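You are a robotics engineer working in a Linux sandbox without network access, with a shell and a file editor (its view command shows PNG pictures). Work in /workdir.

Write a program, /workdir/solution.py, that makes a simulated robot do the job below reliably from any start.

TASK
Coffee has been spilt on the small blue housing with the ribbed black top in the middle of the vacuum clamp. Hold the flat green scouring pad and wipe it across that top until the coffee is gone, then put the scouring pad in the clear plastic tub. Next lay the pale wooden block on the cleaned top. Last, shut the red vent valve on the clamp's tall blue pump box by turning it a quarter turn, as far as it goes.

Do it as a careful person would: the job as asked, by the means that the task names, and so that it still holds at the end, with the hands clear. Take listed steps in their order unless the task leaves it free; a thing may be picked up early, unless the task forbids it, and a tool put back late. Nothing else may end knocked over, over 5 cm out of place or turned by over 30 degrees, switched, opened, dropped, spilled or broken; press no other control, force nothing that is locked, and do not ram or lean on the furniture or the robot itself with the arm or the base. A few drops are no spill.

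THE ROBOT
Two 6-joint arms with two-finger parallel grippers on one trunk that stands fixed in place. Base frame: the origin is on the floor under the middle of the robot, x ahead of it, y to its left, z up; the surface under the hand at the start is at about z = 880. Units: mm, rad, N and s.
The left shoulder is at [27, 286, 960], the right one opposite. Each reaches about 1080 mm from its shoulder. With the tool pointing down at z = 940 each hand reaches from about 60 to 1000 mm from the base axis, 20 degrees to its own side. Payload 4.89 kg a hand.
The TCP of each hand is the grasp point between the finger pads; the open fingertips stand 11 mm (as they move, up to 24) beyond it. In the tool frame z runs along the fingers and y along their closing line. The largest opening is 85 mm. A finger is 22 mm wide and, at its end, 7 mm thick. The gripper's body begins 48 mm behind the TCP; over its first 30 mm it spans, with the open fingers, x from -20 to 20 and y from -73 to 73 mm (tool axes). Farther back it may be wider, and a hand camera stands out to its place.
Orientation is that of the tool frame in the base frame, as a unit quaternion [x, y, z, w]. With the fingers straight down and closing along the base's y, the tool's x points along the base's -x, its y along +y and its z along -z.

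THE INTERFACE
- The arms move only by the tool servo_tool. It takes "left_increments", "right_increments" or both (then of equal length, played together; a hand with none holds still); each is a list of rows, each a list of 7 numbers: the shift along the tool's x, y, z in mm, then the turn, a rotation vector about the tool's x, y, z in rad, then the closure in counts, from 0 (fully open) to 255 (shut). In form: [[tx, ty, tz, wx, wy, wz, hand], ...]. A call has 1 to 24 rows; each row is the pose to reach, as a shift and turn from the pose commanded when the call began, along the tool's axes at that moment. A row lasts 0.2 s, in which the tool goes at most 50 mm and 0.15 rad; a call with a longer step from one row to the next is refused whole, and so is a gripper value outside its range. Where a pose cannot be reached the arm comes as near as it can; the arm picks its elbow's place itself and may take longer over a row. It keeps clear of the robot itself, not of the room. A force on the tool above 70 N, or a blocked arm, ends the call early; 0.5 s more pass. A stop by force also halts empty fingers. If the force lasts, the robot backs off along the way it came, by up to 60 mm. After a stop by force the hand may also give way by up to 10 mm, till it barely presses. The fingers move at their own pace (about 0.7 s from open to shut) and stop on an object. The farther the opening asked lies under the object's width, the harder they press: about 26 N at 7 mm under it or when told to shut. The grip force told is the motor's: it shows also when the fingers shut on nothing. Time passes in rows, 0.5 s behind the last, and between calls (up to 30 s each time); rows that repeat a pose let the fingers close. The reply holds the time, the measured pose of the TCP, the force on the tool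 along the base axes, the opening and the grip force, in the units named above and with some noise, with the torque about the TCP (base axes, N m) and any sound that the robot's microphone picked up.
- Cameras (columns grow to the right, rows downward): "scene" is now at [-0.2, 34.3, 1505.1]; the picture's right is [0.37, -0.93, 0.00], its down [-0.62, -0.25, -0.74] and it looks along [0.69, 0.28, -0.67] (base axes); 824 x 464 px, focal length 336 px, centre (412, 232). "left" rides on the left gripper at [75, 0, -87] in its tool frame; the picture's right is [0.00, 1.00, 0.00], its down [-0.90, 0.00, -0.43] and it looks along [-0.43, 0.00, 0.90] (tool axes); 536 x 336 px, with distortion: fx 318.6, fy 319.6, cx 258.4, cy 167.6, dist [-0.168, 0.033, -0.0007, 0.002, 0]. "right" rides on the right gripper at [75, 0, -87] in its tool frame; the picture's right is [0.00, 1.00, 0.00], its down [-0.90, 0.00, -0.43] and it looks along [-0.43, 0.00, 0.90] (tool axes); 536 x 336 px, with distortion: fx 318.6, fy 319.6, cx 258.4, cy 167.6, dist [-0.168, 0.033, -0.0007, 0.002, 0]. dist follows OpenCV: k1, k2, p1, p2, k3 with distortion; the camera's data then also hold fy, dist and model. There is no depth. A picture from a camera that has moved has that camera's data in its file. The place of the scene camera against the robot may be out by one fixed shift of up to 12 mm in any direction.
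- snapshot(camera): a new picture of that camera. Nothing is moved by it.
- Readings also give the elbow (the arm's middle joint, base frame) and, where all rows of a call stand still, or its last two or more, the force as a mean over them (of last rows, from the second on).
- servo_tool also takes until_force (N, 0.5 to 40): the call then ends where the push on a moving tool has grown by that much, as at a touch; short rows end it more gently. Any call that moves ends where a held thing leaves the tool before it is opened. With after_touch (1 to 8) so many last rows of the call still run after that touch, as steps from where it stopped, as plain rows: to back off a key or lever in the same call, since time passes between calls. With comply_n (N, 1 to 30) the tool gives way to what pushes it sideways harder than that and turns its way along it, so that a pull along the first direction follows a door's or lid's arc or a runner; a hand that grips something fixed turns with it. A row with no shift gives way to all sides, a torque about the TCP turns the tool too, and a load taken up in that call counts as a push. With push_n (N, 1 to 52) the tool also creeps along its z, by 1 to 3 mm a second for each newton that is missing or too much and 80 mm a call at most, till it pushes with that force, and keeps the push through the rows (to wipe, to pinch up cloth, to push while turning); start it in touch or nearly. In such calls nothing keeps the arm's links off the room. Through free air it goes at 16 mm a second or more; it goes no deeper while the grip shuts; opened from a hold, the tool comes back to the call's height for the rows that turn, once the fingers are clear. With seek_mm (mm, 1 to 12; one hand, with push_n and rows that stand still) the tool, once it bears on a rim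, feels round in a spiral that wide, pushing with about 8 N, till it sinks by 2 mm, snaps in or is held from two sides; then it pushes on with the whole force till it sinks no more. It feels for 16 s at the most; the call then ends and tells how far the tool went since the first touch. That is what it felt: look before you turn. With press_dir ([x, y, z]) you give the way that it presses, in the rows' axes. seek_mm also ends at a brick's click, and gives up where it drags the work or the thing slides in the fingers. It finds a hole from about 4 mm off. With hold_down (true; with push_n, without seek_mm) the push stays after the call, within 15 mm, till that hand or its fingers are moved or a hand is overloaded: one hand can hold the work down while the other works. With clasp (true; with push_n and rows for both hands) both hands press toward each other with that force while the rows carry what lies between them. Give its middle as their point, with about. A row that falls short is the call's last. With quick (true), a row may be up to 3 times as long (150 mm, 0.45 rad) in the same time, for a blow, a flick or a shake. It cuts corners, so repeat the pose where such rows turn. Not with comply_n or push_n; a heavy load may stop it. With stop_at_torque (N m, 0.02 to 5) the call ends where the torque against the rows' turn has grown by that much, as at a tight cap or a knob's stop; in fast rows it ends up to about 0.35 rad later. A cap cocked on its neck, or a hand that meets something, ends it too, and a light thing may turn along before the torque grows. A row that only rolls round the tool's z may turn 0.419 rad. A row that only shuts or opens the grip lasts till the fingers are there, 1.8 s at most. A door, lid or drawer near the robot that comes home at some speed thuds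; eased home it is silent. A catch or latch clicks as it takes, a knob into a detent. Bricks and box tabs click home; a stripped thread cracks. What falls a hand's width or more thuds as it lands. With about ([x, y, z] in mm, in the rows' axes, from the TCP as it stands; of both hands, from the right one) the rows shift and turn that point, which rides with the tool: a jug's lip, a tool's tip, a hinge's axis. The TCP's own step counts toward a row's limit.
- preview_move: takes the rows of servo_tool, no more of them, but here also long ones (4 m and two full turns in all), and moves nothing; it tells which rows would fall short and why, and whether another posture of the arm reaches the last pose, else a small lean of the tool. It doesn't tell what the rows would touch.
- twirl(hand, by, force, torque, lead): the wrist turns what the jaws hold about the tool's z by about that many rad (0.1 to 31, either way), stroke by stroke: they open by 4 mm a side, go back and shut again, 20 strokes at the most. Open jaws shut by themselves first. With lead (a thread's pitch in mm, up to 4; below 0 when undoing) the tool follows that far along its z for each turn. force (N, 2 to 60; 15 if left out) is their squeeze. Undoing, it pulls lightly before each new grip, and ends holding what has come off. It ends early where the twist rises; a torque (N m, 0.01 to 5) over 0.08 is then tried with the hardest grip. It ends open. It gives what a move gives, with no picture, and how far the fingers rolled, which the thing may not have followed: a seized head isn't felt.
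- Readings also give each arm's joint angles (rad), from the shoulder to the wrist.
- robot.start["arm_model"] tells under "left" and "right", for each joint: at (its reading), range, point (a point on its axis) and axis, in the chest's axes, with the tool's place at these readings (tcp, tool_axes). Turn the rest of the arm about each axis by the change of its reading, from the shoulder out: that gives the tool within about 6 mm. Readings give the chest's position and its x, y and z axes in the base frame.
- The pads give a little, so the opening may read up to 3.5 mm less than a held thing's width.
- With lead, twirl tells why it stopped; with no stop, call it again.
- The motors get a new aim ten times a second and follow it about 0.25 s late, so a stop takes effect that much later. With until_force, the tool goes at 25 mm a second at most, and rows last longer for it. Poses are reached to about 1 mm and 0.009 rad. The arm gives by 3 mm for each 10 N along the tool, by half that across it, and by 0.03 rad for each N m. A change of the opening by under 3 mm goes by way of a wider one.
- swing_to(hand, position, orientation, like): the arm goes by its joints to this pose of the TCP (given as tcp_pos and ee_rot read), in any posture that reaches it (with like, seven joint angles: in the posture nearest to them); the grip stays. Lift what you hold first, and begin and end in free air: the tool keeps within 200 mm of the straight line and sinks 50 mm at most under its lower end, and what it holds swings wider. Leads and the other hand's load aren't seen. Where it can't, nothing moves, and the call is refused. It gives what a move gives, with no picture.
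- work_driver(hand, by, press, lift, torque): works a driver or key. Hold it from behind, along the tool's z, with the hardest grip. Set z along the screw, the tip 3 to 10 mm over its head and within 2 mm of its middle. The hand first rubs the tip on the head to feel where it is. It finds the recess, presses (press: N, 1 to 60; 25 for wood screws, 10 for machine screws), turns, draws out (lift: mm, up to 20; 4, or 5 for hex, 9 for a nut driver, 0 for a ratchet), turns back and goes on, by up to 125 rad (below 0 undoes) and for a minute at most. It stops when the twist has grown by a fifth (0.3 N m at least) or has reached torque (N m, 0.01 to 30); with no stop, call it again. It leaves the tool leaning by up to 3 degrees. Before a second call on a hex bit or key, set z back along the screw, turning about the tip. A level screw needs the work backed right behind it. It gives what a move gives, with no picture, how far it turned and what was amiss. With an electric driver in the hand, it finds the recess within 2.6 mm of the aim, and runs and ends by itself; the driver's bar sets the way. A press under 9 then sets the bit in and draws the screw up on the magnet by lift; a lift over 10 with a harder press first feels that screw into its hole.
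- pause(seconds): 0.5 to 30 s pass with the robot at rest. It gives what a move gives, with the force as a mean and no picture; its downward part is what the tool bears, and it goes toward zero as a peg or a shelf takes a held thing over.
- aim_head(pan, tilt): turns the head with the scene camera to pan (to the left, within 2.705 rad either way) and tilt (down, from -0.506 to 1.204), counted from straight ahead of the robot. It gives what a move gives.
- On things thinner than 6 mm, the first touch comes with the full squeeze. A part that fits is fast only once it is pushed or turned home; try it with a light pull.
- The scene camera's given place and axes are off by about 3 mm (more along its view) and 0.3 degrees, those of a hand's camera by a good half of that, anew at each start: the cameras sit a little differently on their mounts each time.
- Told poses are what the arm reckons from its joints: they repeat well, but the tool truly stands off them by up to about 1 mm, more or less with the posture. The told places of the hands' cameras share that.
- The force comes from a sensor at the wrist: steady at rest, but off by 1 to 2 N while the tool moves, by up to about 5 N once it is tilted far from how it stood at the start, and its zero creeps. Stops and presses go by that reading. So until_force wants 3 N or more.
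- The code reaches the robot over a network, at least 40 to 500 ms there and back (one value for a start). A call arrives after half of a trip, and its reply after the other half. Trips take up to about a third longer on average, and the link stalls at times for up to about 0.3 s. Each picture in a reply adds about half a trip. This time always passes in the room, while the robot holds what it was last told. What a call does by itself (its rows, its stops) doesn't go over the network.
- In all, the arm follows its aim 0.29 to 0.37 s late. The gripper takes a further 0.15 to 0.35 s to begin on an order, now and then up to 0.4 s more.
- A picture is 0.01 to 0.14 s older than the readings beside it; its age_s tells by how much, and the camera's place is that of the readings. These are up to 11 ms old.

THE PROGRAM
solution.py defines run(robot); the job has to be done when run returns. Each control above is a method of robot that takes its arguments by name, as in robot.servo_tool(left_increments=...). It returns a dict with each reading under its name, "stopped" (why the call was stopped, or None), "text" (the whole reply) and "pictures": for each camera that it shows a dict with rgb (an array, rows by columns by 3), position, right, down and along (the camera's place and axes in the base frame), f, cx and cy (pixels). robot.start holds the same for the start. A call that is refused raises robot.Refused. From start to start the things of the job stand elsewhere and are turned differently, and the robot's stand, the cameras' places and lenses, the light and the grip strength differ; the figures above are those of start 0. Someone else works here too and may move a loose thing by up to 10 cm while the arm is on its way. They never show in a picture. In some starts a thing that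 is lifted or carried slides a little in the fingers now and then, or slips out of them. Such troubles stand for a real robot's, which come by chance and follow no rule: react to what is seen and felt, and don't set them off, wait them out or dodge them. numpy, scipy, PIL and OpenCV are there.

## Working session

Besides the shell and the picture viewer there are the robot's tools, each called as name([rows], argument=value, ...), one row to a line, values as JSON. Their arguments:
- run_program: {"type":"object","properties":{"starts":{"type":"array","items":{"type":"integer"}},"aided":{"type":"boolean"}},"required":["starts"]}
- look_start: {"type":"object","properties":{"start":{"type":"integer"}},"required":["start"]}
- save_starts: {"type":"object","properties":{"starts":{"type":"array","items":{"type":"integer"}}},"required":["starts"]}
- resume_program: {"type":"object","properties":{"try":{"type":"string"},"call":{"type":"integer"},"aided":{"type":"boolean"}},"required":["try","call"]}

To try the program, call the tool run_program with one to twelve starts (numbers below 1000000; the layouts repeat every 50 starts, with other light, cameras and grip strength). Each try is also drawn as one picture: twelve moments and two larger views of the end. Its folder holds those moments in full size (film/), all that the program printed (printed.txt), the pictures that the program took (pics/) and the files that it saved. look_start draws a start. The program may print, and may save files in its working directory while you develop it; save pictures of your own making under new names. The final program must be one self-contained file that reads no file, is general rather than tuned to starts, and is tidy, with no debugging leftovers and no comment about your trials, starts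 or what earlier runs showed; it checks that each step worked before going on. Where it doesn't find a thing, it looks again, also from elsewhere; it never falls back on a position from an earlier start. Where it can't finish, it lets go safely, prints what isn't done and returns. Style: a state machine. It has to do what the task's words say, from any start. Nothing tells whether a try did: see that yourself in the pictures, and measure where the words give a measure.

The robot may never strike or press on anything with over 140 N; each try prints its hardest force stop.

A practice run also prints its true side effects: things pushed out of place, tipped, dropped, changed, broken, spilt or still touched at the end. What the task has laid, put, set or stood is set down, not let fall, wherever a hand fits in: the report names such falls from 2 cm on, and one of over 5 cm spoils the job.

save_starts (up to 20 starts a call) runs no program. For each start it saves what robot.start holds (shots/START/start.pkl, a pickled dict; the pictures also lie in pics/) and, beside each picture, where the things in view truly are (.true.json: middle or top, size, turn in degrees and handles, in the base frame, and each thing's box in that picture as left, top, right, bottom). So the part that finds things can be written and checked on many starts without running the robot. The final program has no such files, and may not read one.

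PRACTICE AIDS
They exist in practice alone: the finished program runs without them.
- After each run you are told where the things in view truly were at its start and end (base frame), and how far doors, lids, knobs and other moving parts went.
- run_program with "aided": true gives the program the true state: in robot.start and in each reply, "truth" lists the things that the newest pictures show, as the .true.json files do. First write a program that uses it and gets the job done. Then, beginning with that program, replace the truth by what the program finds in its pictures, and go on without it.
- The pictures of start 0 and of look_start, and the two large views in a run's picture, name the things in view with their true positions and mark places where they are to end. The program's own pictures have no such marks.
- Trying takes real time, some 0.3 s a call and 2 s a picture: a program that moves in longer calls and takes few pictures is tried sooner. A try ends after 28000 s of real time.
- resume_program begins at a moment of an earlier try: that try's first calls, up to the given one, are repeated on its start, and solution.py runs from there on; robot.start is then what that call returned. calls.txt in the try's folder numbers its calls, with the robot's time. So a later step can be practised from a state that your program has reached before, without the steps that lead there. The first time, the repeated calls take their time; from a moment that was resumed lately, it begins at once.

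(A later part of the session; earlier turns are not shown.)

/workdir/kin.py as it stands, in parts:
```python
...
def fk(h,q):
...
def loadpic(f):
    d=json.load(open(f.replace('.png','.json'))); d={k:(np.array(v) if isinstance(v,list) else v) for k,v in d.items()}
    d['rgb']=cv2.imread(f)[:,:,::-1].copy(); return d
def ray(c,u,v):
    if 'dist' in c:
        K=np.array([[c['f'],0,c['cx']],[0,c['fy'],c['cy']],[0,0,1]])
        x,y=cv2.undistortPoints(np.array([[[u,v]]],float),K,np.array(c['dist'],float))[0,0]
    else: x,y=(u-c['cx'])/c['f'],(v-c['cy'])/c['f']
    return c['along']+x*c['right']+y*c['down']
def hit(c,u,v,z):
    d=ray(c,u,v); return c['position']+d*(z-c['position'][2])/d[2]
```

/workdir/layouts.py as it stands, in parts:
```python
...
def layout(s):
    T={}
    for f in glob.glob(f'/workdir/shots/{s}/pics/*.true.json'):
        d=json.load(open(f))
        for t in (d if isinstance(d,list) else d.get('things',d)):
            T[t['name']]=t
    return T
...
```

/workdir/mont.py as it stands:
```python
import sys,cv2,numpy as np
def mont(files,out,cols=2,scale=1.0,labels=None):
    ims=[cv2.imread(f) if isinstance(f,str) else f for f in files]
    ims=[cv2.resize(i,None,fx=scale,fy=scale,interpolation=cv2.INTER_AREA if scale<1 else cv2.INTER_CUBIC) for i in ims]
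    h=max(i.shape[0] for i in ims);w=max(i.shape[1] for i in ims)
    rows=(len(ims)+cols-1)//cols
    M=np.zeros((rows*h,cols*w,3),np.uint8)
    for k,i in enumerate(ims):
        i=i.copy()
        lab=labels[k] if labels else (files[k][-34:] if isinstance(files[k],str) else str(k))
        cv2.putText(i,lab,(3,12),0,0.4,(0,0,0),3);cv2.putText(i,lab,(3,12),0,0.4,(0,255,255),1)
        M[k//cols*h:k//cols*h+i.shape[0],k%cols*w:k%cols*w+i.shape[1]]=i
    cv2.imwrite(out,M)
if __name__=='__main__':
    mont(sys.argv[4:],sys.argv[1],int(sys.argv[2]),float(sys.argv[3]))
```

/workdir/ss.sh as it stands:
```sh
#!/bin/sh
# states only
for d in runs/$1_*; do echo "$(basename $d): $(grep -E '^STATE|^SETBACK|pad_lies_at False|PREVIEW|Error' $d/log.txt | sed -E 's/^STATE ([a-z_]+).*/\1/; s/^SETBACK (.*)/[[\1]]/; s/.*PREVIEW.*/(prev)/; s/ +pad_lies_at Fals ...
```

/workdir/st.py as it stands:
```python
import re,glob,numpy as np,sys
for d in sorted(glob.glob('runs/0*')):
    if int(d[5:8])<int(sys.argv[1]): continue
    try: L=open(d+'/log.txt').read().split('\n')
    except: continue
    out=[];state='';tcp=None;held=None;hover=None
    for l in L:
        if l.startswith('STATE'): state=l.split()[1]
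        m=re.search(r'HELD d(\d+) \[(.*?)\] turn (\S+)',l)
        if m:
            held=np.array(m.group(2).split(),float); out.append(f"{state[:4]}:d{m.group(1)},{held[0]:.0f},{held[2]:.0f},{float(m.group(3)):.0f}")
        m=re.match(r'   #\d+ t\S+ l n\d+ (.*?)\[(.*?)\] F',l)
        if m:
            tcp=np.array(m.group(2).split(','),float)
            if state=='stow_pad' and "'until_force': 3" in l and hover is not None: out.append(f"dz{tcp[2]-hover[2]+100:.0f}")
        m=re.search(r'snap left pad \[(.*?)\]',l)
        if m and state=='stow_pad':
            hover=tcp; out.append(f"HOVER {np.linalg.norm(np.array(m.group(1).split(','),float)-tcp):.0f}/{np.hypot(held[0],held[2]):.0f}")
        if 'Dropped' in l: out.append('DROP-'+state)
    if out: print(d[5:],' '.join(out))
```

run_program(starts=[23,0,3,5,8,10,11,13], aided=true)

```text
start 23: the program ran to its end; ended at 387 s after 192 calls; force stops 0; side effects: none; picture: runs/023_start23/film.png
truly, at the start (base frame, mm): scouring pad middle [347.0, 408.0, 885.0], turned 96.0 degrees; plastic drip tub middle [545.0, 523.0, 905.0], turned 2.0 degrees; pine offcut middle [412.0, 181.0, 898.0], turned 77.0 degrees; vacuum clamp pod top [458.0, -210.0, 965.0], turned -90.0 degrees; vacuum clamp vent valve middle [723.0, -260.0, 1061.0], turned to 90.0 degrees (shut 0.0, open 90.0); vacuum clamp switch middle [283.0, -130.0, 916.0], slid to 0.0 (shut 0.0, open 14.0)
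truly, at the end (base frame, mm): scouring pad middle [555.0, 525.0, 912.0], turned 177.0 degrees; plastic drip tub middle [544.0, 528.0, 905.0], turned 0.0 degrees; pine offcut middle [457.0, -210.0, 983.0], turned 0.0 degrees; vacuum clamp pod top [458.0, -210.0, 965.0], turned -90.0 degrees; vacuum clamp vent valve middle [723.0, -260.0, 1061.0], turned to -0.0 degrees (shut 0.0, open 90.0); bare fibreboard door middle [458.0, -724.0, 925.0], turned -88.0 degrees; bare fibreboard door middle [458.0, -722.0, 907.0], turned -89.0 degrees; cabinet hinge arm middle [711.0, 300.0, 904.0], turned to -0.0 degrees (shut 0.0, open 100.0); cabinet hinge arm middle [712.0, 400.0, 904.0], turned to -0.0 degrees (shut 0.0, open 100.0); bare fibreboard door middle [458.0, -720.0, 889.0], turned -90.0 degrees; cabinet hinge middle [711.0, 335.0, 891.0], turned -90.0 degrees
truly, parts that move: vacuum clamp vent valve turns from 0 (shut) to 90 (open) degrees: 90 at the start, -0 to 90 on the way, -0 at the end; vacuum clamp switch slides from 0 (shut) to 14 (open) mm: 0 at the start, 0 to 0 on the way, 0 at the end; cabinet hinge arm turns from 0 (shut) to 100 (open) degrees: -0 at the start, -0 to -0 on the way, -0 at the end; cabinet hinge arm turns from 0 (shut) to 100 (open) degrees: -0 at the start, -0 to -0 on the way, -0 at the end; cabinet hinge arm turns from 0 (shut) to 100 (open) degrees: -0 at the start, -0 to -0 on the way, -0 at the end; cabinet hinge arm turns from 0 (shut) to 100 (open) degrees: -0 at the start, -0 to -0 on the way, -0 at the end; cabinet hinge arm turns from 0 (shut) to 100 (open) degrees: -0 at the start, -0 to -0 on the way, -0 at the end; cabinet hinge arm turns from 0 (shut) to 100 (open) degrees: -0 at the start, -0 to -0 on the way, -0 at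 the end
The job is done.

start 0: the program ran to its end; ended at 209 s after 132 calls; force stops 0; side effects: none; picture: runs/023_start0/film.png
truly, at the start (base frame, mm): scouring pad middle [460.0, 170.0, 885.0], turned 171.0 degrees; plastic drip tub middle [365.0, 391.0, 905.0], turned -28.0 degrees; pine offcut middle [774.0, 148.0, 898.0], turned -127.0 degrees; vacuum clamp pod top [508.0, -160.0, 965.0], turned -90.0 degrees; vacuum clamp vent valve middle [773.0, -210.0, 1061.0], turned to 90.0 degrees (shut 0.0, open 90.0); vacuum clamp switch middle [333.0, -80.0, 916.0], slid to 0.0 (shut 0.0, open 14.0)
truly, at the end (base frame, mm): scouring pad middle [525.0, 164.0, 930.0], turned 150.0 degrees; plastic drip tub middle [365.0, 391.0, 905.0], turned -28.0 degrees; pine offcut middle [774.0, 148.0, 898.0], turned -127.0 degrees; vacuum clamp pod top [508.0, -160.0, 965.0], turned -90.0 degrees; vacuum clamp vent valve middle [773.0, -210.0, 1061.0], turned to 90.0 degrees (shut 0.0, open 90.0); bare fibreboard door middle [508.0, -674.0, 925.0], turned -88.0 degrees; bare fibreboard door middle [508.0, -672.0, 907.0], turned -89.0 degrees; bare fibreboard door middle [508.0, -670.0, 889.0], turned -90.0 degrees
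truly, parts that move: vacuum clamp vent valve turns from 0 (shut) to 90 (open) degrees: 90 at the start, 90 to 90 on the way, 90 at the end; vacuum clamp switch slides from 0 (shut) to 14 (open) mm: 0 at the start, 0 to 0 on the way, 0 at the end; cabinet hinge arm turns from 0 (shut) to 100 (open) degrees: -0 at the start, -0 to -0 on the way, -0 at the end; cabinet hinge arm turns from 0 (shut) to 100 (open) degrees: -0 at the start, -0 to -0 on the way, -0 at the end; cabinet hinge arm turns from 0 (shut) to 100 (open) degrees: -0 at the start, -0 to -0 on the way, -0 at the end; cabinet hinge arm turns from 0 (shut) to 100 (open) degrees: -0 at the start, -0 to -0 on the way, -0 at the end; cabinet hinge arm turns from 0 (shut) to 100 (open) degrees: -0 at the start, -0 to -0 on the way, -0 at the end; cabinet hinge arm turns from 0 (shut) to 100 (open) degrees: -0 at the start, -0 to -0 on the way, -0 at the end
Not done: putting the pad in the tub, laying the block on the top, shutting the vent valve

start 3: the program ran to its end; ended at 222 s after 109 calls; force stops 0; side effects: none; picture: runs/023_start3/film.png
truly, at the start (base frame, mm): scouring pad middle [398.0, 178.0, 885.0], turned 24.0 degrees; plastic drip tub middle [607.0, 329.0, 905.0], turned -167.0 degrees; pine offcut middle [759.0, 52.0, 898.0], turned -3.0 degrees; vacuum clamp pod top [558.0, -210.0, 965.0], turned -90.0 degrees; vacuum clamp vent valve middle [823.0, -260.0, 1061.0], turned to 90.0 degrees (shut 0.0, open 90.0); vacuum clamp switch middle [383.0, -130.0, 916.0], slid to 0.0 (shut 0.0, open 14.0)
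truly, at the end (base frame, mm): scouring pad middle [588.0, 326.0, 914.0], turned 13.0 degrees; plastic drip tub middle [608.0, 330.0, 905.0], turned -167.0 degrees; pine offcut middle [559.0, -210.0, 983.0], turned 0.0 degrees; vacuum clamp pod top [558.0, -210.0, 965.0], turned -90.0 degrees; vacuum clamp vent valve middle [823.0, -260.0, 1061.0], turned to -0.0 degrees (shut 0.0, open 90.0); bare fibreboard door middle [558.0, -724.0, 925.0], turned -88.0 degrees
truly, parts that move: vacuum clamp vent valve turns from 0 (shut) to 90 (open) degrees: 90 at the start, -0 to 90 on the way, -0 at the end; vacuum clamp switch slides from 0 (shut) to 14 (open) mm: 0 at the start, 0 to 0 on the way, 0 at the end; cabinet hinge arm turns from 0 (shut) to 100 (open) degrees: -0 at the start, -0 to -0 on the way, -0 at the end; cabinet hinge arm turns from 0 (shut) to 100 (open) degrees: -0 at the start, -0 to -0 on the way, -0 at the end; cabinet hinge arm turns from 0 (shut) to 100 (open) degrees: -0 at the start, -0 to -0 on the way, -0 at the end; cabinet hinge arm turns from 0 (shut) to 100 (open) degrees: -0 at the start, -0 to -0 on the way, -0 at the end; cabinet hinge arm turns from 0 (shut) to 100 (open) degrees: -0 at the start, -0 to -0 on the way, -0 at the end; cabinet hinge arm turns from 0 (shut) to 100 (open) degrees: -0 at the start, -0 to -0 on the way, -0 at the end
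The job is done.

start 5: the program ran to its end; ended at 300 s after 162 calls; force stops 0; side effects: none; picture: runs/023_start5/film.png
truly, at the start (base frame, mm): scouring pad middle [432.0, 87.0, 885.0], turned 103.0 degrees; plastic drip tub middle [507.0, 293.0, 905.0], turned 179.0 degrees; pine offcut middle [796.0, 58.0, 898.0], turned 94.0 degrees; vacuum clamp pod top [508.0, -160.0, 965.0], turned -90.0 degrees; vacuum clamp vent valve middle [773.0, -210.0, 1061.0], turned to 90.0 degrees (shut 0.0, open 90.0); vacuum clamp switch middle [333.0, -80.0, 916.0], slid to 0.0 (shut 0.0, open 14.0)
truly, at the end (base frame, mm): scouring pad middle [504.0, 298.0, 907.0], turned -179.0 degrees; plastic drip tub middle [507.0, 298.0, 905.0], turned -179.0 degrees; pine offcut middle [508.0, -159.0, 983.0], turned 0.0 degrees; vacuum clamp pod top [508.0, -160.0, 965.0], turned -90.0 degrees; vacuum clamp vent valve middle [773.0, -210.0, 1061.0], turned to -0.0 degrees (shut 0.0, open 90.0); bare fibreboard door middle [508.0, -674.0, 925.0], turned -88.0 degrees; bare fibreboard door middle [508.0, -672.0, 907.0], turned -89.0 degrees; bare fibreboard door middle [508.0, -670.0, 889.0], turned -90.0 degrees
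truly, parts that move: vacuum clamp vent valve turns from 0 (shut) to 90 (open) degrees: 90 at the start, -0 to 90 on the way, -0 at the end; vacuum clamp switch slides from 0 (shut) to 14 (open) mm: 0 at the start, 0 to 0 on the way, 0 at the end; cabinet hinge arm turns from 0 (shut) to 100 (open) degrees: -0 at the start, -0 to -0 on the way, -0 at the end; cabinet hinge arm turns from 0 (shut) to 100 (open) degrees: -0 at the start, -0 to -0 on the way, -0 at the end; cabinet hinge arm turns from 0 (shut) to 100 (open) degrees: -0 at the start, -0 to -0 on the way, -0 at the end; cabinet hinge arm turns from 0 (shut) to 100 (open) degrees: -0 at the start, -0 to -0 on the way, -0 at the end; cabinet hinge arm turns from 0 (shut) to 100 (open) degrees: -0 at the start, -0 to -0 on the way, -0 at the end; cabinet hinge arm turns from 0 (shut) to 100 (open) degrees: -0 at the start, -0 to -0 on the way, -0 at the end
take_block: the fingers came down on something at the block
lay_block: it slipped out of the left hand
The job is done.

start 8: the program ran to its end; ended at 213 s after 109 calls; force stops 0; side effects: none; picture: runs/023_start8/film.png
truly, at the start (base frame, mm): scouring pad middle [394.0, 156.0, 885.0], turned 57.0 degrees; plastic drip tub middle [645.0, 320.0, 905.0], turned 178.0 degrees; pine offcut middle [550.0, 66.0, 898.0], turned 65.0 degrees; vacuum clamp pod top [558.0, -160.0, 965.0], turned -90.0 degrees; vacuum clamp switch middle [383.0, -80.0, 916.0], slid to 0.0 (shut 0.0, open 14.0)
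truly, at the end (base frame, mm): scouring pad middle [627.0, 321.0, 914.0], turned -2.0 degrees; plastic drip tub middle [649.0, 320.0, 905.0], turned 179.0 degrees; pine offcut middle [559.0, -159.0, 983.0], turned 180.0 degrees; vacuum clamp pod top [558.0, -160.0, 965.0], turned -90.0 degrees; vacuum clamp vent valve middle [823.0, -210.0, 1061.0], turned to 0.0 degrees (shut 0.0, open 90.0); bare fibreboard door middle [558.0, -674.0, 925.0], turned -88.0 degrees; bare fibreboard door middle [558.0, -672.0, 907.0], turned -89.0 degrees
truly, parts that move: vacuum clamp switch slides from 0 (shut) to 14 (open) mm: 0 at the start, 0 to 0 on the way, 0 at the end; vacuum clamp vent valve turns from 0 (shut) to 90 (open) degrees: 90 at the start, -0 to 90 on the way, 0 at the end; cabinet hinge arm turns from 0 (shut) to 100 (open) degrees: -0 at the start, -0 to -0 on the way, -0 at the end; cabinet hinge arm turns from 0 (shut) to 100 (open) degrees: -0 at the start, -0 to -0 on the way, -0 at the end; cabinet hinge arm turns from 0 (shut) to 100 (open) degrees: -0 at the start, -0 to -0 on the way, -0 at the end; cabinet hinge arm turns from 0 (shut) to 100 (open) degrees: -0 at the start, -0 to -0 on the way, -0 at the end; cabinet hinge arm turns from 0 (shut) to 100 (open) degrees: -0 at the start, -0 to -0 on the way, -0 at the end; cabinet hinge arm turns from 0 (shut) to 100 (open) degrees: -0 at the start, -0 to -0 on the way, -0 at the end
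The job is done.

start 10: the program ran to its end; ended at 249 s after 122 calls; force stops 0; side effects: none; picture: runs/023_start10/film.png
truly, at the start (base frame, mm): scouring pad middle [412.0, 103.0, 885.0], turned -61.0 degrees; plastic drip tub middle [488.0, 481.0, 905.0], turned -65.0 degrees; pine offcut middle [773.0, 57.0, 898.0], turned 115.0 degrees; vacuum clamp pod top [558.0, -160.0, 965.0], turned -90.0 degrees; vacuum clamp vent valve middle [823.0, -210.0, 1061.0], turned to 90.0 degrees (shut 0.0, open 90.0); vacuum clamp switch middle [383.0, -80.0, 916.0], slid to 0.0 (shut 0.0, open 14.0)
truly, at the end (base frame, mm): scouring pad middle [487.0, 487.0, 912.0], turned -61.0 degrees; plastic drip tub middle [493.0, 484.0, 905.0], turned -64.0 degrees; pine offcut middle [557.0, -160.0, 983.0], turned 180.0 degrees; vacuum clamp pod top [558.0, -160.0, 965.0], turned -90.0 degrees; vacuum clamp vent valve middle [823.0, -210.0, 1061.0], turned to -0.0 degrees (shut 0.0, open 90.0); bare fibreboard door middle [558.0, -674.0, 925.0], turned -88.0 degrees; bare fibreboard door middle [558.0, -672.0, 907.0], turned -89.0 degrees
truly, parts that move: vacuum clamp vent valve turns from 0 (shut) to 90 (open) degrees: 90 at the start, -0 to 90 on the way, -0 at the end; vacuum clamp switch slides from 0 (shut) to 14 (open) mm: 0 at the start, 0 to 0 on the way, 0 at the end; cabinet hinge arm turns from 0 (shut) to 100 (open) degrees: -0 at the start, -0 to -0 on the way, -0 at the end; cabinet hinge arm turns from 0 (shut) to 100 (open) degrees: -0 at the start, -0 to -0 on the way, -0 at the end; cabinet hinge arm turns from 0 (shut) to 100 (open) degrees: -0 at the start, -0 to -0 on the way, -0 at the end; cabinet hinge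 arm turns from 0 (shut) to 100 (open) degrees: -0 at the start, -0 to -0 on the way, -0 at the end; cabinet hinge arm turns from 0 (shut) to 100 (open) degrees: -0 at the start, -0 to -0 on the way, -0 at the end; cabinet hinge arm turns from 0 (shut) to 100 (open) degrees: -0 at the start, -0 to -0 on the way, -0 at the end
lay_block: it slipped out of the left hand
The job is done.

start 11: the program ran to its end; ended at 233 s after 108 calls; force stops 0; side effects: none; picture: runs/023_start11/film.png
truly, at the start (base frame, mm): scouring pad middle [346.0, 114.0, 885.0], turned -35.0 degrees; plastic drip tub middle [533.0, 530.0, 905.0], turned 20.0 degrees; pine offcut middle [527.0, 117.0, 898.0], turned 114.0 degrees; vacuum clamp pod top [508.0, -210.0, 965.0], turned -90.0 degrees; vacuum clamp vent valve middle [773.0, -260.0, 1061.0], turned to 90.0 degrees (shut 0.0, open 90.0); vacuum clamp switch middle [333.0, -130.0, 916.0], slid to 0.0 (shut 0.0, open 14.0)
truly, at the end (base frame, mm): scouring pad middle [525.0, 529.0, 912.0], turned 24.0 degrees; plastic drip tub middle [531.0, 534.0, 905.0], turned 21.0 degrees; pine offcut middle [509.0, -209.0, 983.0], turned 180.0 degrees; vacuum clamp pod top [508.0, -210.0, 965.0], turned -90.0 degrees; vacuum clamp vent valve middle [773.0, -260.0, 1061.0], turned to 0.0 degrees (shut 0.0, open 90.0); bare fibreboard door middle [508.0, -724.0, 925.0], turned -88.0 degrees; bare fibreboard door middle [508.0, -722.0, 907.0], turned -89.0 degrees
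truly, parts that move: vacuum clamp vent valve turns from 0 (shut) to 90 (open) degrees: 90 at the start, -0 to 90 on the way, 0 at the end; vacuum clamp switch slides from 0 (shut) to 14 (open) mm: 0 at the start, 0 to 0 on the way, 0 at the end; cabinet hinge arm turns from 0 (shut) to 100 (open) degrees: -0 at the start, -0 to -0 on the way, -0 at the end; cabinet hinge arm turns from 0 (shut) to 100 (open) degrees: -0 at the start, -0 to -0 on the way, -0 at the end; cabinet hinge arm turns from 0 (shut) to 100 (open) degrees: -0 at the start, -0 to -0 on the way, -0 at the end; cabinet hinge arm turns from 0 (shut) to 100 (open) degrees: -0 at the start, -0 to -0 on the way, -0 at the end; cabinet hinge arm turns from 0 (shut) to 100 (open) degrees: -0 at the start, -0 to -0 on the way, -0 at the end; cabinet hinge arm turns from 0 (shut) to 100 (open) degrees: -0 at the start, -0 to -0 on the way, -0 at the end
The job is done.

start 13: the program ran to its end; ended at 167 s after 86 calls; force stops 0; side effects: none; picture: runs/023_start13/film.png
truly, at the start (base frame, mm): scouring pad middle [353.0, 120.0, 885.0], turned -28.0 degrees; plastic drip tub middle [434.0, 543.0, 905.0], turned 22.0 degrees; pine offcut middle [659.0, 100.0, 898.0], turned -45.0 degrees; vacuum clamp pod top [458.0, -210.0, 965.0], turned -90.0 degrees; vacuum clamp vent valve middle [723.0, -260.0, 1061.0], turned to 90.0 degrees (shut 0.0, open 90.0); vacuum clamp switch middle [283.0, -130.0, 916.0], slid to 0.0 (shut 0.0, open 14.0)
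truly, at the end (base frame, mm): scouring pad middle [430.0, 547.0, 907.0], turned 23.0 degrees; plastic drip tub middle [432.0, 547.0, 905.0], turned 23.0 degrees; pine offcut middle [659.0, 100.0, 898.0], turned -45.0 degrees; vacuum clamp pod top [458.0, -210.0, 965.0], turned -90.0 degrees; vacuum clamp vent valve middle [723.0, -260.0, 1061.0], turned to 90.0 degrees (shut 0.0, open 90.0); bare fibreboard door middle [458.0, -724.0, 925.0], turned -88.0 degrees; bare fibreboard door middle [458.0, -722.0, 907.0], turned -89.0 degrees; cabinet hinge arm middle [712.0, 299.0, 904.0], turned to -0.0 degrees (shut 0.0, open 100.0); bare fibreboard door middle [458.0, -720.0, 889.0], turned -90.0 degrees; cabinet hinge arm middle [712.0, 400.0, 904.0], turned to -0.0 degrees (shut 0.0, open 100.0)
truly, parts that move: vacuum clamp vent valve turns from 0 (shut) to 90 (open) degrees: 90 at the start, 90 to 90 on the way, 90 at the end; vacuum clamp switch slides from 0 (shut) to 14 (open) mm: 0 at the start, 0 to 0 on the way, 0 at the end; cabinet hinge arm turns from 0 (shut) to 100 (open) degrees: -0 at the start, -0 to -0 on the way, -0 at the end; cabinet hinge arm turns from 0 (shut) to 100 (open) degrees: -0 at the start, -0 to -0 on the way, -0 at the end; cabinet hinge arm turns from 0 (shut) to 100 (open) degrees: -0 at the start, -0 to -0 on the way, -0 at the end; cabinet hinge arm turns from 0 (shut) to 100 (open) degrees: -0 at the start, -0 to -0 on the way, -0 at the end; cabinet hinge arm turns from 0 (shut) to 100 (open) degrees: -0 at the start, -0 to -0 on the way, -0 at the end; cabinet hinge arm turns from 0 (shut) to 100 (open) degrees: -0 at the start, -0 to -0 on the way, -0 at the end
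find_block: stopped in row 14 (left hand): the arm was blocked; the commanded pose is now the measured one
find_block: stopped in row 3 (left hand): the arm was blocked (hand on something outside); the commanded pose is now the measured one
find_block: stopped in row 4 (left hand): the arm was blocked (hand on something outside); the commanded pose is now the measured one
find_block: stopped in row 4 (left hand): the arm was blocked; the commanded pose is now the measured one
Not done: laying the block on the top, shutting the vent valve
```

```bash
cd /workdir && ./ss.sh 023; python3 st.py 23
```

```text
023_start0: S T W stow_pad find_tub stow_pad find_tub stow_pad find_tub stow_pad find_tub stow_pad find_tub stow_pad find_tub stow_pad find_tub stow_pad find_tub stow_pad find_tub stow_pad find_tub give_up clear_hands 
023_start10: S T W TUB B [[Dropped it slipped out of the left hand]] B check_block V clear_hands 
023_start11: S T W TUB B check_block V clear_hands 
023_start13: S T W TUB find_block [[Setback stopped in row 14 (left hand): the arm was blocked; the commanded pose is now the measured one]] find_block [[Setback stopped in row 3 (left hand): the arm was blocked (hand on something outside); the commanded pose is now the measured one]] find_block [[Setback stopped in row 4 (left hand): the arm was blocked (hand on something outside); the commanded pose is now the measured one]] find_block [[Setback stopped in row 4 (left hand): the arm was blocked; the commanded pose is now the measured one]] give_up clear_hands 
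023_start23: S S S S S S S S S T W TUB B check_block V clear_hands 
023_start3: S T W TUB B check_block V clear_hands 
023_start5: S nb S nb S T W TUB find_block take_block [[Setback the fingers came down on something at the block]] B [[Dropped it slipped out of the left hand]] B check_block V clear_hands 
023_start8: S T W TUB B check_block V clear_hands 
023_start0 take:d50,-24,29,-0 wipe:d50,-26,40,-5 chec:d50,-26,40,-5 HOVER 46/48 HOVER 45/48 HOVER 46/48 HOVER 46/48 HOVER 46/48 HOVER 46/48 HOVER 46/48 HOVER 47/48 HOVER 46/48 HOVER 46/48
023_start10 take:d50,-1,28,-0 wipe:d50,0,40,1 chec:d50,-0,39,1 HOVER 41/39 dz-2 stow:d50,-1,34,1 DROP-lay_block
023_start11 take:d50,-14,28,-0 wipe:d50,-14,41,3 chec:d50,-14,42,2 HOVER 50/44 dz-1 stow:d50,-14,40,2
023_start13 take:d50,-15,28,-0 wipe:d50,-16,37,-2 chec:d50,-16,37,-2 HOVER 39/40 dz-4 stow:d50,-16,29,-2
023_start23 take:d50,-0,28,-0 wipe:d50,-0,36,-0 chec:d50,-0,36,-0 HOVER 35/36 dz-5 stow:d50,1,28,-0
023_start3 take:d75,0,53,0 wipe:d75,-1,58,-0 chec:d75,-1,60,-0 HOVER 60/60 dz-2 stow:d75,-1,56,-0
023_start5 take:d50,-1,28,-0 wipe:d50,1,41,0 chec:d50,1,40,1 HOVER 39/40 dz-5 stow:d50,0,33,1 DROP-lay_block
023_start8 take:d75,1,53,-0 wipe:d75,-1,60,-0 chec:d75,-1,60,-0 HOVER 60/60 dz-3 stow:d75,-0,54,-0
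```

```bash
cd /workdir && sed -n '/STATE check_tub/,$p' runs/023_start13/log.txt | cut -c1-150 | head -20; echo; sed -n '/STATE stow_pad/,$p' runs/023_start0/log.txt | cut -c1-170 | head -12;  sed -n '/STATE give_up/,$p' runs/023_start0/log.txt | cut -c1-150; echo; sed -n '/STATE find_block/,/SETBACK/p' runs/023_start5/log.txt | cut -c1-170 | head -14;  awk '/^STATE/{s=$2} s=="slide_pad" && /locate/ && !/None/' runs/023_start5/log.txt; tail -22 runs/023_start13/calls.txt | cut -c1-120 | head -8
```

```text
STATE check_tub #73 t146.2
   #74 t150.1 r n16  [379.5, -520.7, 1280.3] F [0.2, -1.0, 0.0] w 85.1  
   #76 t154.1 l n11  [457.4, 581.9, 1064.3] F [0.0, 1.3, 0.6] w 85.1  
  #77 snap left pad [430.0, 547.0, 907.0] y23.0 t15 blk [659.0, 100.0, 898.0] y-45.0 t0 tub [432.0, 547.0, 905.0] y23.0 t0
  loose_pad (429.5,547.7,907.2) -156.9 tilt 17 ctr [428. 547. 903.] TRUE [430.0, 547.0, 907.0] y23.0 t15
STATE find_block #77 t154.1
   #79 t157.8 l n20  [651.1, 357.7, 1055.5] F [0.0, 1.6, 1.1] w 85.1 row 14 (left hand): the arm was blocked; the commanded pose is n 
SETBACK Setback stopped in row 14 (left hand): the arm was blocked; the commanded pose is now the measured one
STATE find_block #79 t157.8
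   #81 t160.0 l n9  [639.6, 354.3, 1052.4] F [0.8, 1.0, 0.7] w 85.1 row 3 (left hand): the arm was blocked (hand on something outsid 
SETBACK Setback stopped in row 3 (left hand): the arm was blocked (hand on something outside); the commanded pose is now the measured one
STATE find_block #81 t160.0
   #83 t162.3 l n9  [637.9, 328.8, 1049.0] F [0.2, 1.1, 0.6] w 85.1 row 4 (left hand): the arm was blocked (hand on something outsid 
SETBACK Setback stopped in row 4 (left hand): the arm was blocked (hand on something outside); the commanded pose is now the measured one
STATE find_block #83 t162.3
   #85 t163.8 l n8  [649.0, 304.4, 1048.3] F [1.3, 1.0, 1.8] w 85.1 row 4 (left hand): the arm was blocked; the commanded pose is no 
SETBACK Setback stopped in row 4 (left hand): the arm was blocked; the commanded pose is now the measured one
STATE give_up #85 t163.8
STATE clear_hands #85 t163.8
   #86 t166.6 l n10  [500.9, 328.9, 1291.2] F [-0.4, 0.5, 0.1] w 85.1  

STATE stow_pad #64 t123.9
   #66 t129.8 l n24  [388.0, 297.5, 1082.2] F [0.2, -0.2, -0.5] w 4.8  
   #67 t131.6 l n5  [347.9, 350.6, 1085.8] F [-0.2, -0.2, -0.7] w 4.8  
  #68 snap left pad [370.0, 368.0, 1049.0] y153.0 t52 blk [774.0, 148.0, 898.0] y-127.0 t0 tub [365.0, 391.0, 905.0] y-28.0 t0
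  locate tub (355.5,416.6,930.0) -117.8 q0.53 ERR [-9.5 25.6 -0. ]
STATE find_tub #68 t131.6
   #70 t134.6 l n10  [408.9, 391.0, 1071.1] F [-1.4, -1.0, -0.6] w 4.8  
  #71 snap left pad [423.0, 391.0, 1027.0] y180.0 t90 blk [774.0, 148.0, 898.0] y-127.0 t0 tub [365.0, 391.0, 905.0] y-28.0 t0
  locate tub (364.4,391.0,930.0) 152.4 q0.84 ERR [-0.6 -0.   0. ]
STATE stow_pad #71 t134.6
   #73 t137.7 l n10  [348.7, 350.9, 1085.9] F [0.2, 0.3, -1.1] w 4.8  
  #74 snap left pad [370.0, 368.0, 1050.0] y153.0 t52 blk [774.0, 148.0, 898.0] y-127.0 t0 tub [365.0, 391.0, 905.0] y-28.0 t0
STATE give_up #125 t190.2
   #127 t193.1 l n9  [523.0, 166.2, 1070.0] F [-0.8, -0.3, -1.3] w 4.8  
   #128 t198.7 l n24 {'until_force': 5.0} [523.5, 166.5, 999.3] F [-0.7, -0.4, -0.5] w 4.8  
   #129 t200.4 l n6 {'until_force': 5.0} [522.0, 166.4, 988.9] F [-0.5, -0.8, 0.0] w 4.8 row 6 (left hand): the force on the tool changed by as much a
   #130 t201.7 l n1  [522.0, 166.4, 988.9] F [-0.8, -0.8, -0.4] w 26.9  
STATE clear_hands #130 t201.7
   #131 t205.6 r n16  [380.0, -519.9, 1280.0] F [0.6, -0.9, 0.5] w 85.1  
   #132 t209.0 l n13  [501.7, 330.6, 1289.2] F [-0.4, -0.4, -0.1] w 26.9  

STATE find_block #103 t194.4
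   #105 t197.9 l n12  [795.4, 103.7, 1049.7] F [-1.0, 0.3, 1.1] w 85.3  
  #106 snap left pad [504.0, 298.0, 907.0] y-179.0 t14 blk [796.0, 58.0, 898.0] y94.0 t0 tub [507.0, 298.0, 905.0] y-179.0 t0
  locate block (795.0,58.2,916.0) 93.5 q1.00 ERR [-1.   0.2  0. ]
STATE take_block #106 t197.9
   #108 t200.5 l n4  [795.0, 57.5, 1056.0] F [0.3, -0.3, -0.1] w 75.1  
  #109 snap left pad [504.0, 298.0, 907.0] y-179.0 t14 blk [796.0, 58.0, 898.0] y94.0 t0 tub [507.0, 298.0, 905.0] y-179.0 t0
   #110 t206.2 l n24 {'until_force': 5.0} [794.7, 58.1, 939.8] F [-0.1, -0.4, 0.3] w 75.1  
   #111 t207.7 l n7 {'until_force': 5.0} [795.3, 58.2, 930.0] F [-1.0, 0.2, 2.4] w 75.7 row 5 (left hand): the force on the tool changed by as much as w 
SETBACK Setback the fingers came down on something at the block
STATE find_block #112 t210.4
   #114 t212.5 l n4  [795.5, 102.8, 1049.8] F [-1.4, -0.1, 1.6] w 85.3  
  #115 snap left pad [504.0, 298.0, 907.0] y-179.0 t14 blk [841.0, 108.0, 898.0] y93.0 t0 tub [507.0, 298.0, 905.0] y-179.0 t0
  locate block (839.2,108.4,916.0) 93.7 q0.88 ERR [-1.8  0.4  0. ]
  locate tub (503.1,286.3,930.0) -0.8 q0.85 ERR [-3.9 -6.7  0. ]
  locate block (791.2,19.7,916.0) 93.5 q0.82 ERR [ -4.8 -38.3   0. ]
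  locate tub (503.1,286.3,930.0) -0.9 q0.85 ERR [-3.9 -6.7  0. ]
  locate block (791.6,20.2,916.0) 94.2 q0.80 ERR [ -4.4 -37.8   0. ]
  locate block (922.6,188.2,940.0) 91.5 q0.87 ERR [126.6 130.2  12. ]
  locate block (905.6,188.0,950.0) 90.8 q0.87 ERR [109.6 130.   22. ]
65 122.4 s servo_tool
66 127.9 s servo_tool
67 129.3 s servo_tool
68 129.4 s snapshot
69 132.9 s servo_tool
70 138.6 s servo_tool
71 140.3 s servo_tool
72 145.1 s servo_tool
```

View /workdir/runs/023_start13/film.png

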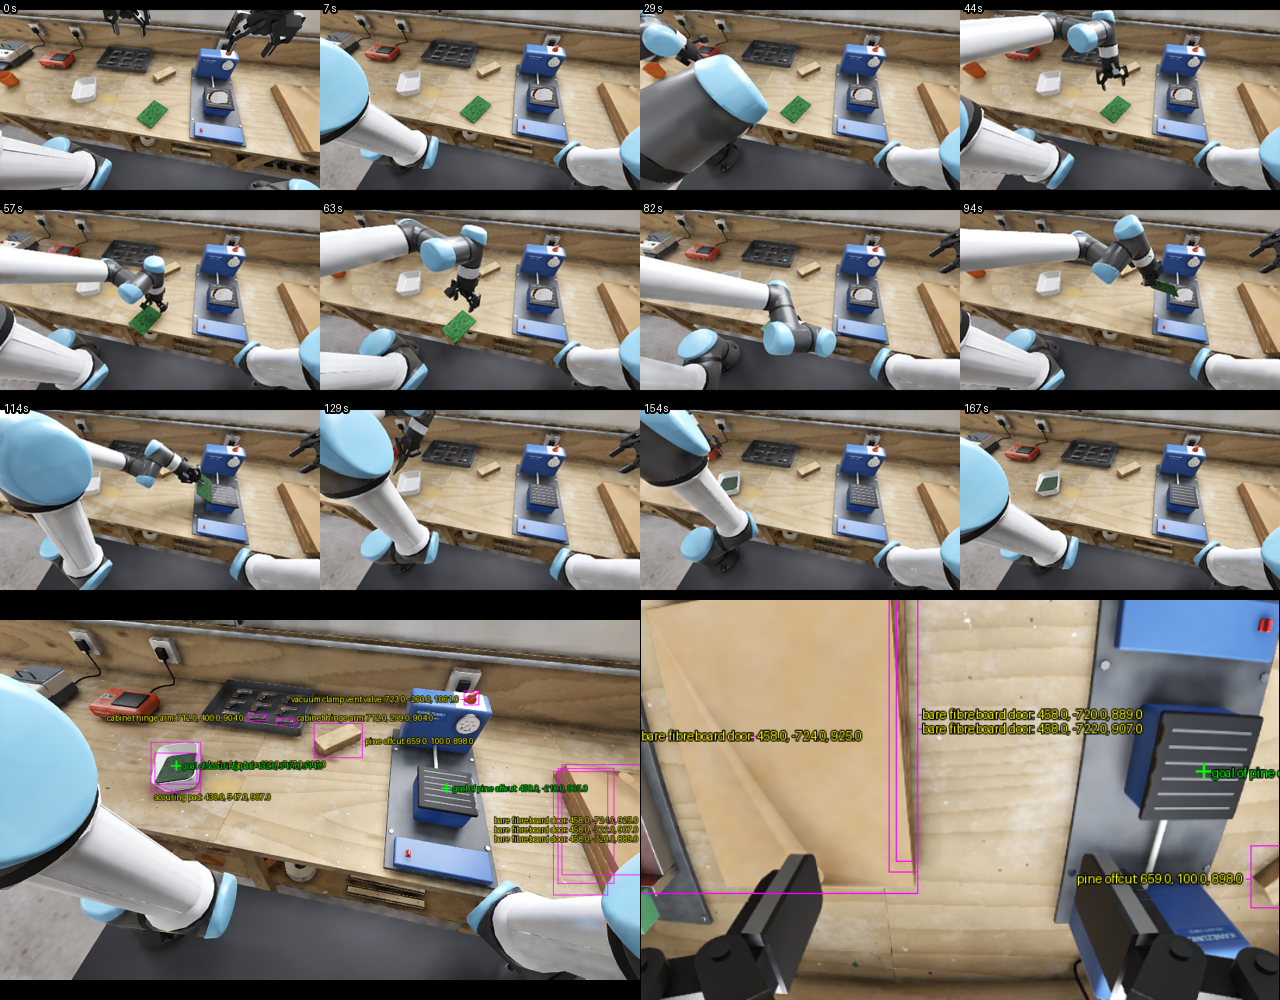

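```bash
cd /workdir && cat > solution.py <<'E'
import numpy as np
def run(robot):
    r=robot.start
    print({k:r[k] for k in r if k.startswith('left_')})
    for pan,tilt in ((0.35,0.25),(-0.3,0.15),(0.0,-0.1)):
        robot.aim_head(pan=pan,tilt=tilt); robot.snapshot(camera='scene')
E
```

```text
(no output)
```

resume_program(try="023_start13", call=79)

```text
start 13: the program ran to its end; ended at 163 s after 6 calls; force stops 0; side effects: none; picture: runs/024_start13/film.png
truly, at the start (base frame, mm): scouring pad middle [353.0, 120.0, 885.0], turned -28.0 degrees; plastic drip tub middle [434.0, 543.0, 905.0], turned 22.0 degrees; pine offcut middle [659.0, 100.0, 898.0], turned -45.0 degrees; vacuum clamp pod top [458.0, -210.0, 965.0], turned -90.0 degrees; vacuum clamp vent valve middle [723.0, -260.0, 1061.0], turned to 90.0 degrees (shut 0.0, open 90.0); vacuum clamp switch middle [283.0, -130.0, 916.0], slid to 0.0 (shut 0.0, open 14.0)
truly, at the end (base frame, mm): scouring pad middle [430.0, 547.0, 907.0], turned 23.0 degrees; plastic drip tub middle [432.0, 547.0, 905.0], turned 23.0 degrees; pine offcut middle [659.0, 100.0, 898.0], turned -45.0 degrees; vacuum clamp pod top [458.0, -210.0, 965.0], turned -90.0 degrees; vacuum clamp vent valve middle [723.0, -260.0, 1061.0], turned to 90.0 degrees (shut 0.0, open 90.0); cabinet hinge arm middle [712.0, 400.0, 904.0], turned to -0.0 degrees (shut 0.0, open 100.0); cabinet hinge arm middle [712.0, 299.0, 904.0], turned to -0.0 degrees (shut 0.0, open 100.0); cabinet hinge middle [711.0, 334.0, 891.0], turned -90.0 degrees; cabinet hinge arm middle [784.0, 400.0, 904.0], turned to -0.0 degrees (shut 0.0, open 100.0); cabinet hinge arm middle [783.0, 301.0, 904.0], turned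 to -0.0 degrees (shut 0.0, open 100.0); cabinet hinge middle [783.0, 336.0, 891.0], turned -91.0 degrees; cabinet hinge arm middle [712.0, 500.0, 904.0], turned to -0.0 degrees (shut 0.0, open 100.0); hinge tray middle [783.0, 410.0, 900.0], turned -90.0 degrees; cabinet hinge middle [712.0, 535.0, 891.0], turned -89.0 degrees; cabinet hinge arm middle [855.0, 400.0, 904.0], turned to -0.0 degrees (shut 0.0, open 100.0); cabinet hinge arm middle [856.0, 300.0, 904.0], turned to -0.0 degrees (shut 0.0, open 100.0)
truly, parts that move: vacuum clamp vent valve turns from 0 (shut) to 90 (open) degrees: 90 at the start, 90 to 90 on the way, 90 at the end; vacuum clamp switch slides from 0 (shut) to 14 (open) mm: 0 at the start, 0 to 0 on the way, 0 at the end; cabinet hinge arm turns from 0 (shut) to 100 (open) degrees: -0 at the start, -0 to -0 on the way, -0 at the end; cabinet hinge arm turns from 0 (shut) to 100 (open) degrees: -0 at the start, -0 to -0 on the way, -0 at the end; cabinet hinge arm turns from 0 (shut) to 100 (open) degrees: -0 at the start, -0 to -0 on the way, -0 at the end; cabinet hinge arm turns from 0 (shut) to 100 (open) degrees: -0 at the start, -0 to -0 on the way, -0 at the end; cabinet hinge arm turns from 0 (shut) to 100 (open) degrees: -0 at the start, -0 to -0 on the way, -0 at the end; cabinet hinge arm turns from 0 (shut) to 100 (open) degrees: -0 at the start, -0 to -0 on the way, -0 at the end
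{'left_tcp_pos': [650.9, 357.8, 1055.4], 'left_ee_rot': [-0.352, 0.923, -0.056, -0.143], 'left_wrist_force': [0.0, 1.6, 1.1], 'left_moment': [-0.2, -0.03, 0.04], 'left_grip_width': 85.1, 'left_finger_force': 0.0, 'left_joint angles': [-0.188, 0.351, 0.0, 1.34, 1.424, 1.412, 0.517], 'left_elbow': [205.0, 441.1, 1358.8]}
```

```bash
cd /workdir && ls runs/024_start13/pics/*scene.png | tail -3; python3 mont.py /tmp/m.png 2 0.9 $(ls runs/024_start13/pics/*scene.png | tail -3); python3 -c "
from kin import *
P,R,pts,ax=fk('left',[-0.188, 0.351, 0.0, 1.34, 1.424, 1.412, 0.517]); print(P,pts.round(),ax.round(2))"
```

```text
runs/024_start13/pics/105_scene.png
runs/024_start13/pics/107_scene.png
runs/024_start13/pics/109_scene.png
[ 650.85795497  357.04061783 1055.11825177] [[  60.  420.  960.]
 [  86.  284.  960.]
 [  86.  284.  960.]
 [ 205.  440. 1359.]
 [ 587.  513. 1312.]
 [ 611.  388. 1312.]
 [ 683.  386. 1190.]] [[ 0.    0.   -1.  ]
 [-0.19  0.98  0.  ]
 [ 0.    0.    0.  ]
 [-0.19  0.98  0.  ]
 [ 0.19 -0.98 -0.  ]
 [ 0.95  0.18 -0.26]
 [ 0.23  0.2   0.95]]
```

View /tmp/m.png

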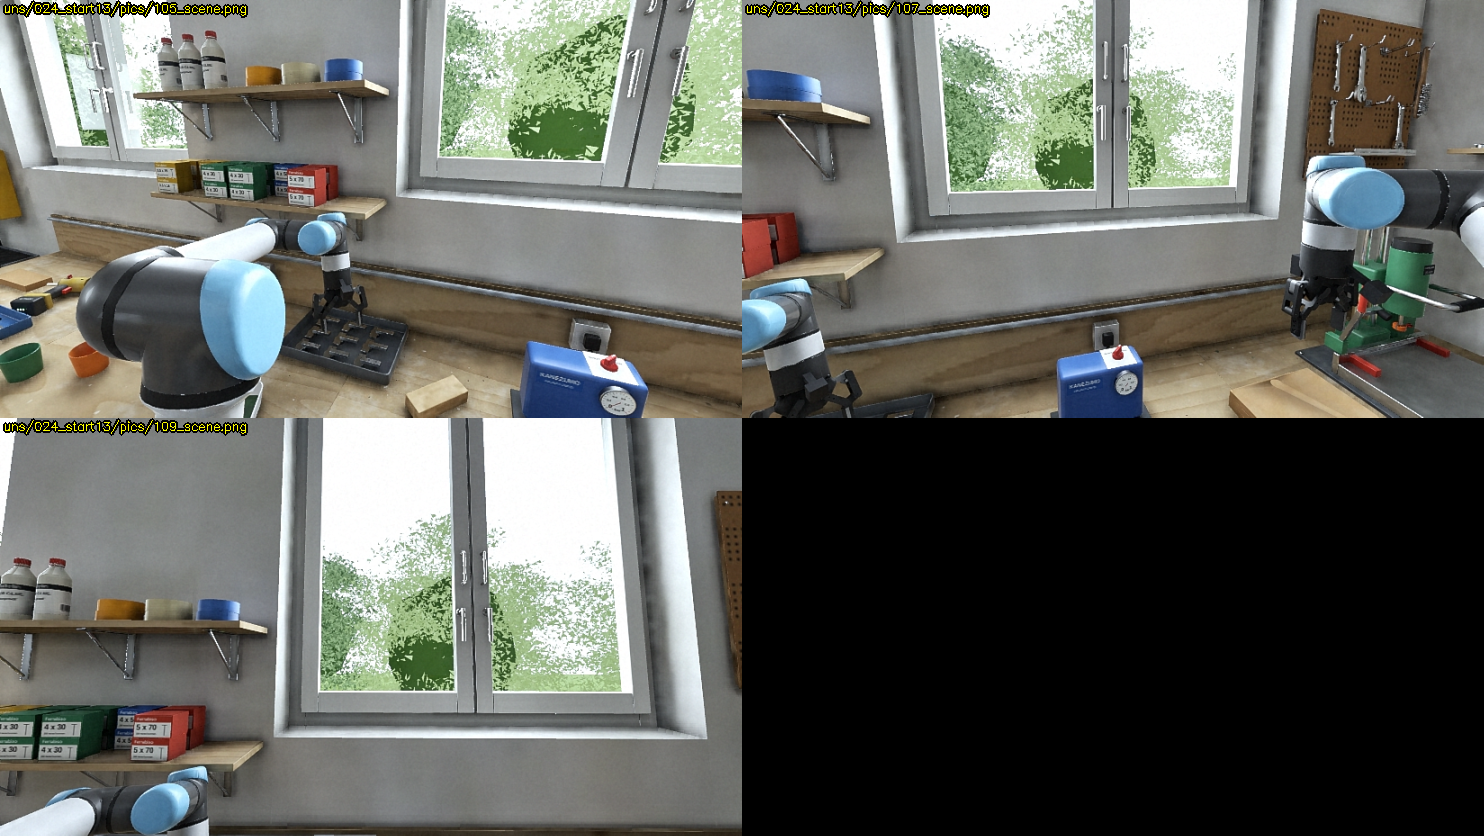

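```bash
cd /workdir && cat > t7.py <<'E'
from kin import *
import glob
from layouts import layout
c=loadpic('runs/024_start13/pics/109_scene.png'); print(c['position'])
def atx(c,u,v,x):
    d=ray(c,u,v); return (c['position']+d*(x-c['position'][0])/d[0]).round()
c2=loadpic('runs/024_start13/pics/107_scene.png')
print('upstand foot',hit(c2,(1000-742)/.9,385/.9,880).round())
for x in (960,980,1000): print('back',atx(c,292,359,x),'upper',atx(c,297,233,x),'window',atx(c,305,354,x))
for x in (740,760,780): print('front',atx(c,260,383,x),'upper',atx(c,266,228,x))
ims=[]
for s in range(40):
    try: T=layout(s); f=glob.glob(f'shots/{s}/pics/*scene.png')[0]
    except Exception as e: continue
    pod=np.array(T['vacuum clamp pod']['top']) if 'vacuum clamp pod' in T else np.r_[np.array(T['vacuum clamp switch']['centre'][:2])+[175,-80],965]
    k=loadpic(f); im=cv2.imread(f); ok=True
    for p in ([300,610,315],[520,610,315],[300,900,315]):
        d=pod+p-k['position']; u=k['cx']+k['f']*(d@k['right'])/(d@k['along']); v=k['cy']+k['f']*(d@k['down'])/(d@k['along'])
        cv2.circle(im,(int(u),int(v)),3,(255,0,255),-1)
        if p[0]==300 and p[1]==610: ok=v>30
    if ok: cv2.imwrite(f'/tmp/s{s}.png',im[:130,:560]); ims.append(f'/tmp/s{s}.png')
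print(len(ims)); import os; os.system('python3 mont.py /tmp/m.png 3 0.85 '+' '.join(ims[:12]))
E
python3 t7.py
```

```text
[1.3100e+01 1.0000e-01 1.5899e+03]
upstand foot [935.  52. 880.]
back [ 960.  327. 1337.] upper [ 960.  325. 1680.] window [ 960.  292. 1350.]
back [ 980.  334. 1332.] upper [ 980.  332. 1682.] window [ 980.  299. 1345.]
back [1000.  341. 1326.] upper [1000.  339. 1684.] window [1000.  305. 1340.]
front [ 740.  316. 1348.] upper [ 740.  317. 1670.]
front [ 760.  324. 1341.] upper [ 760.  326. 1672.]
front [ 780.  333. 1334.] upper [ 780.  334. 1674.]
16
```

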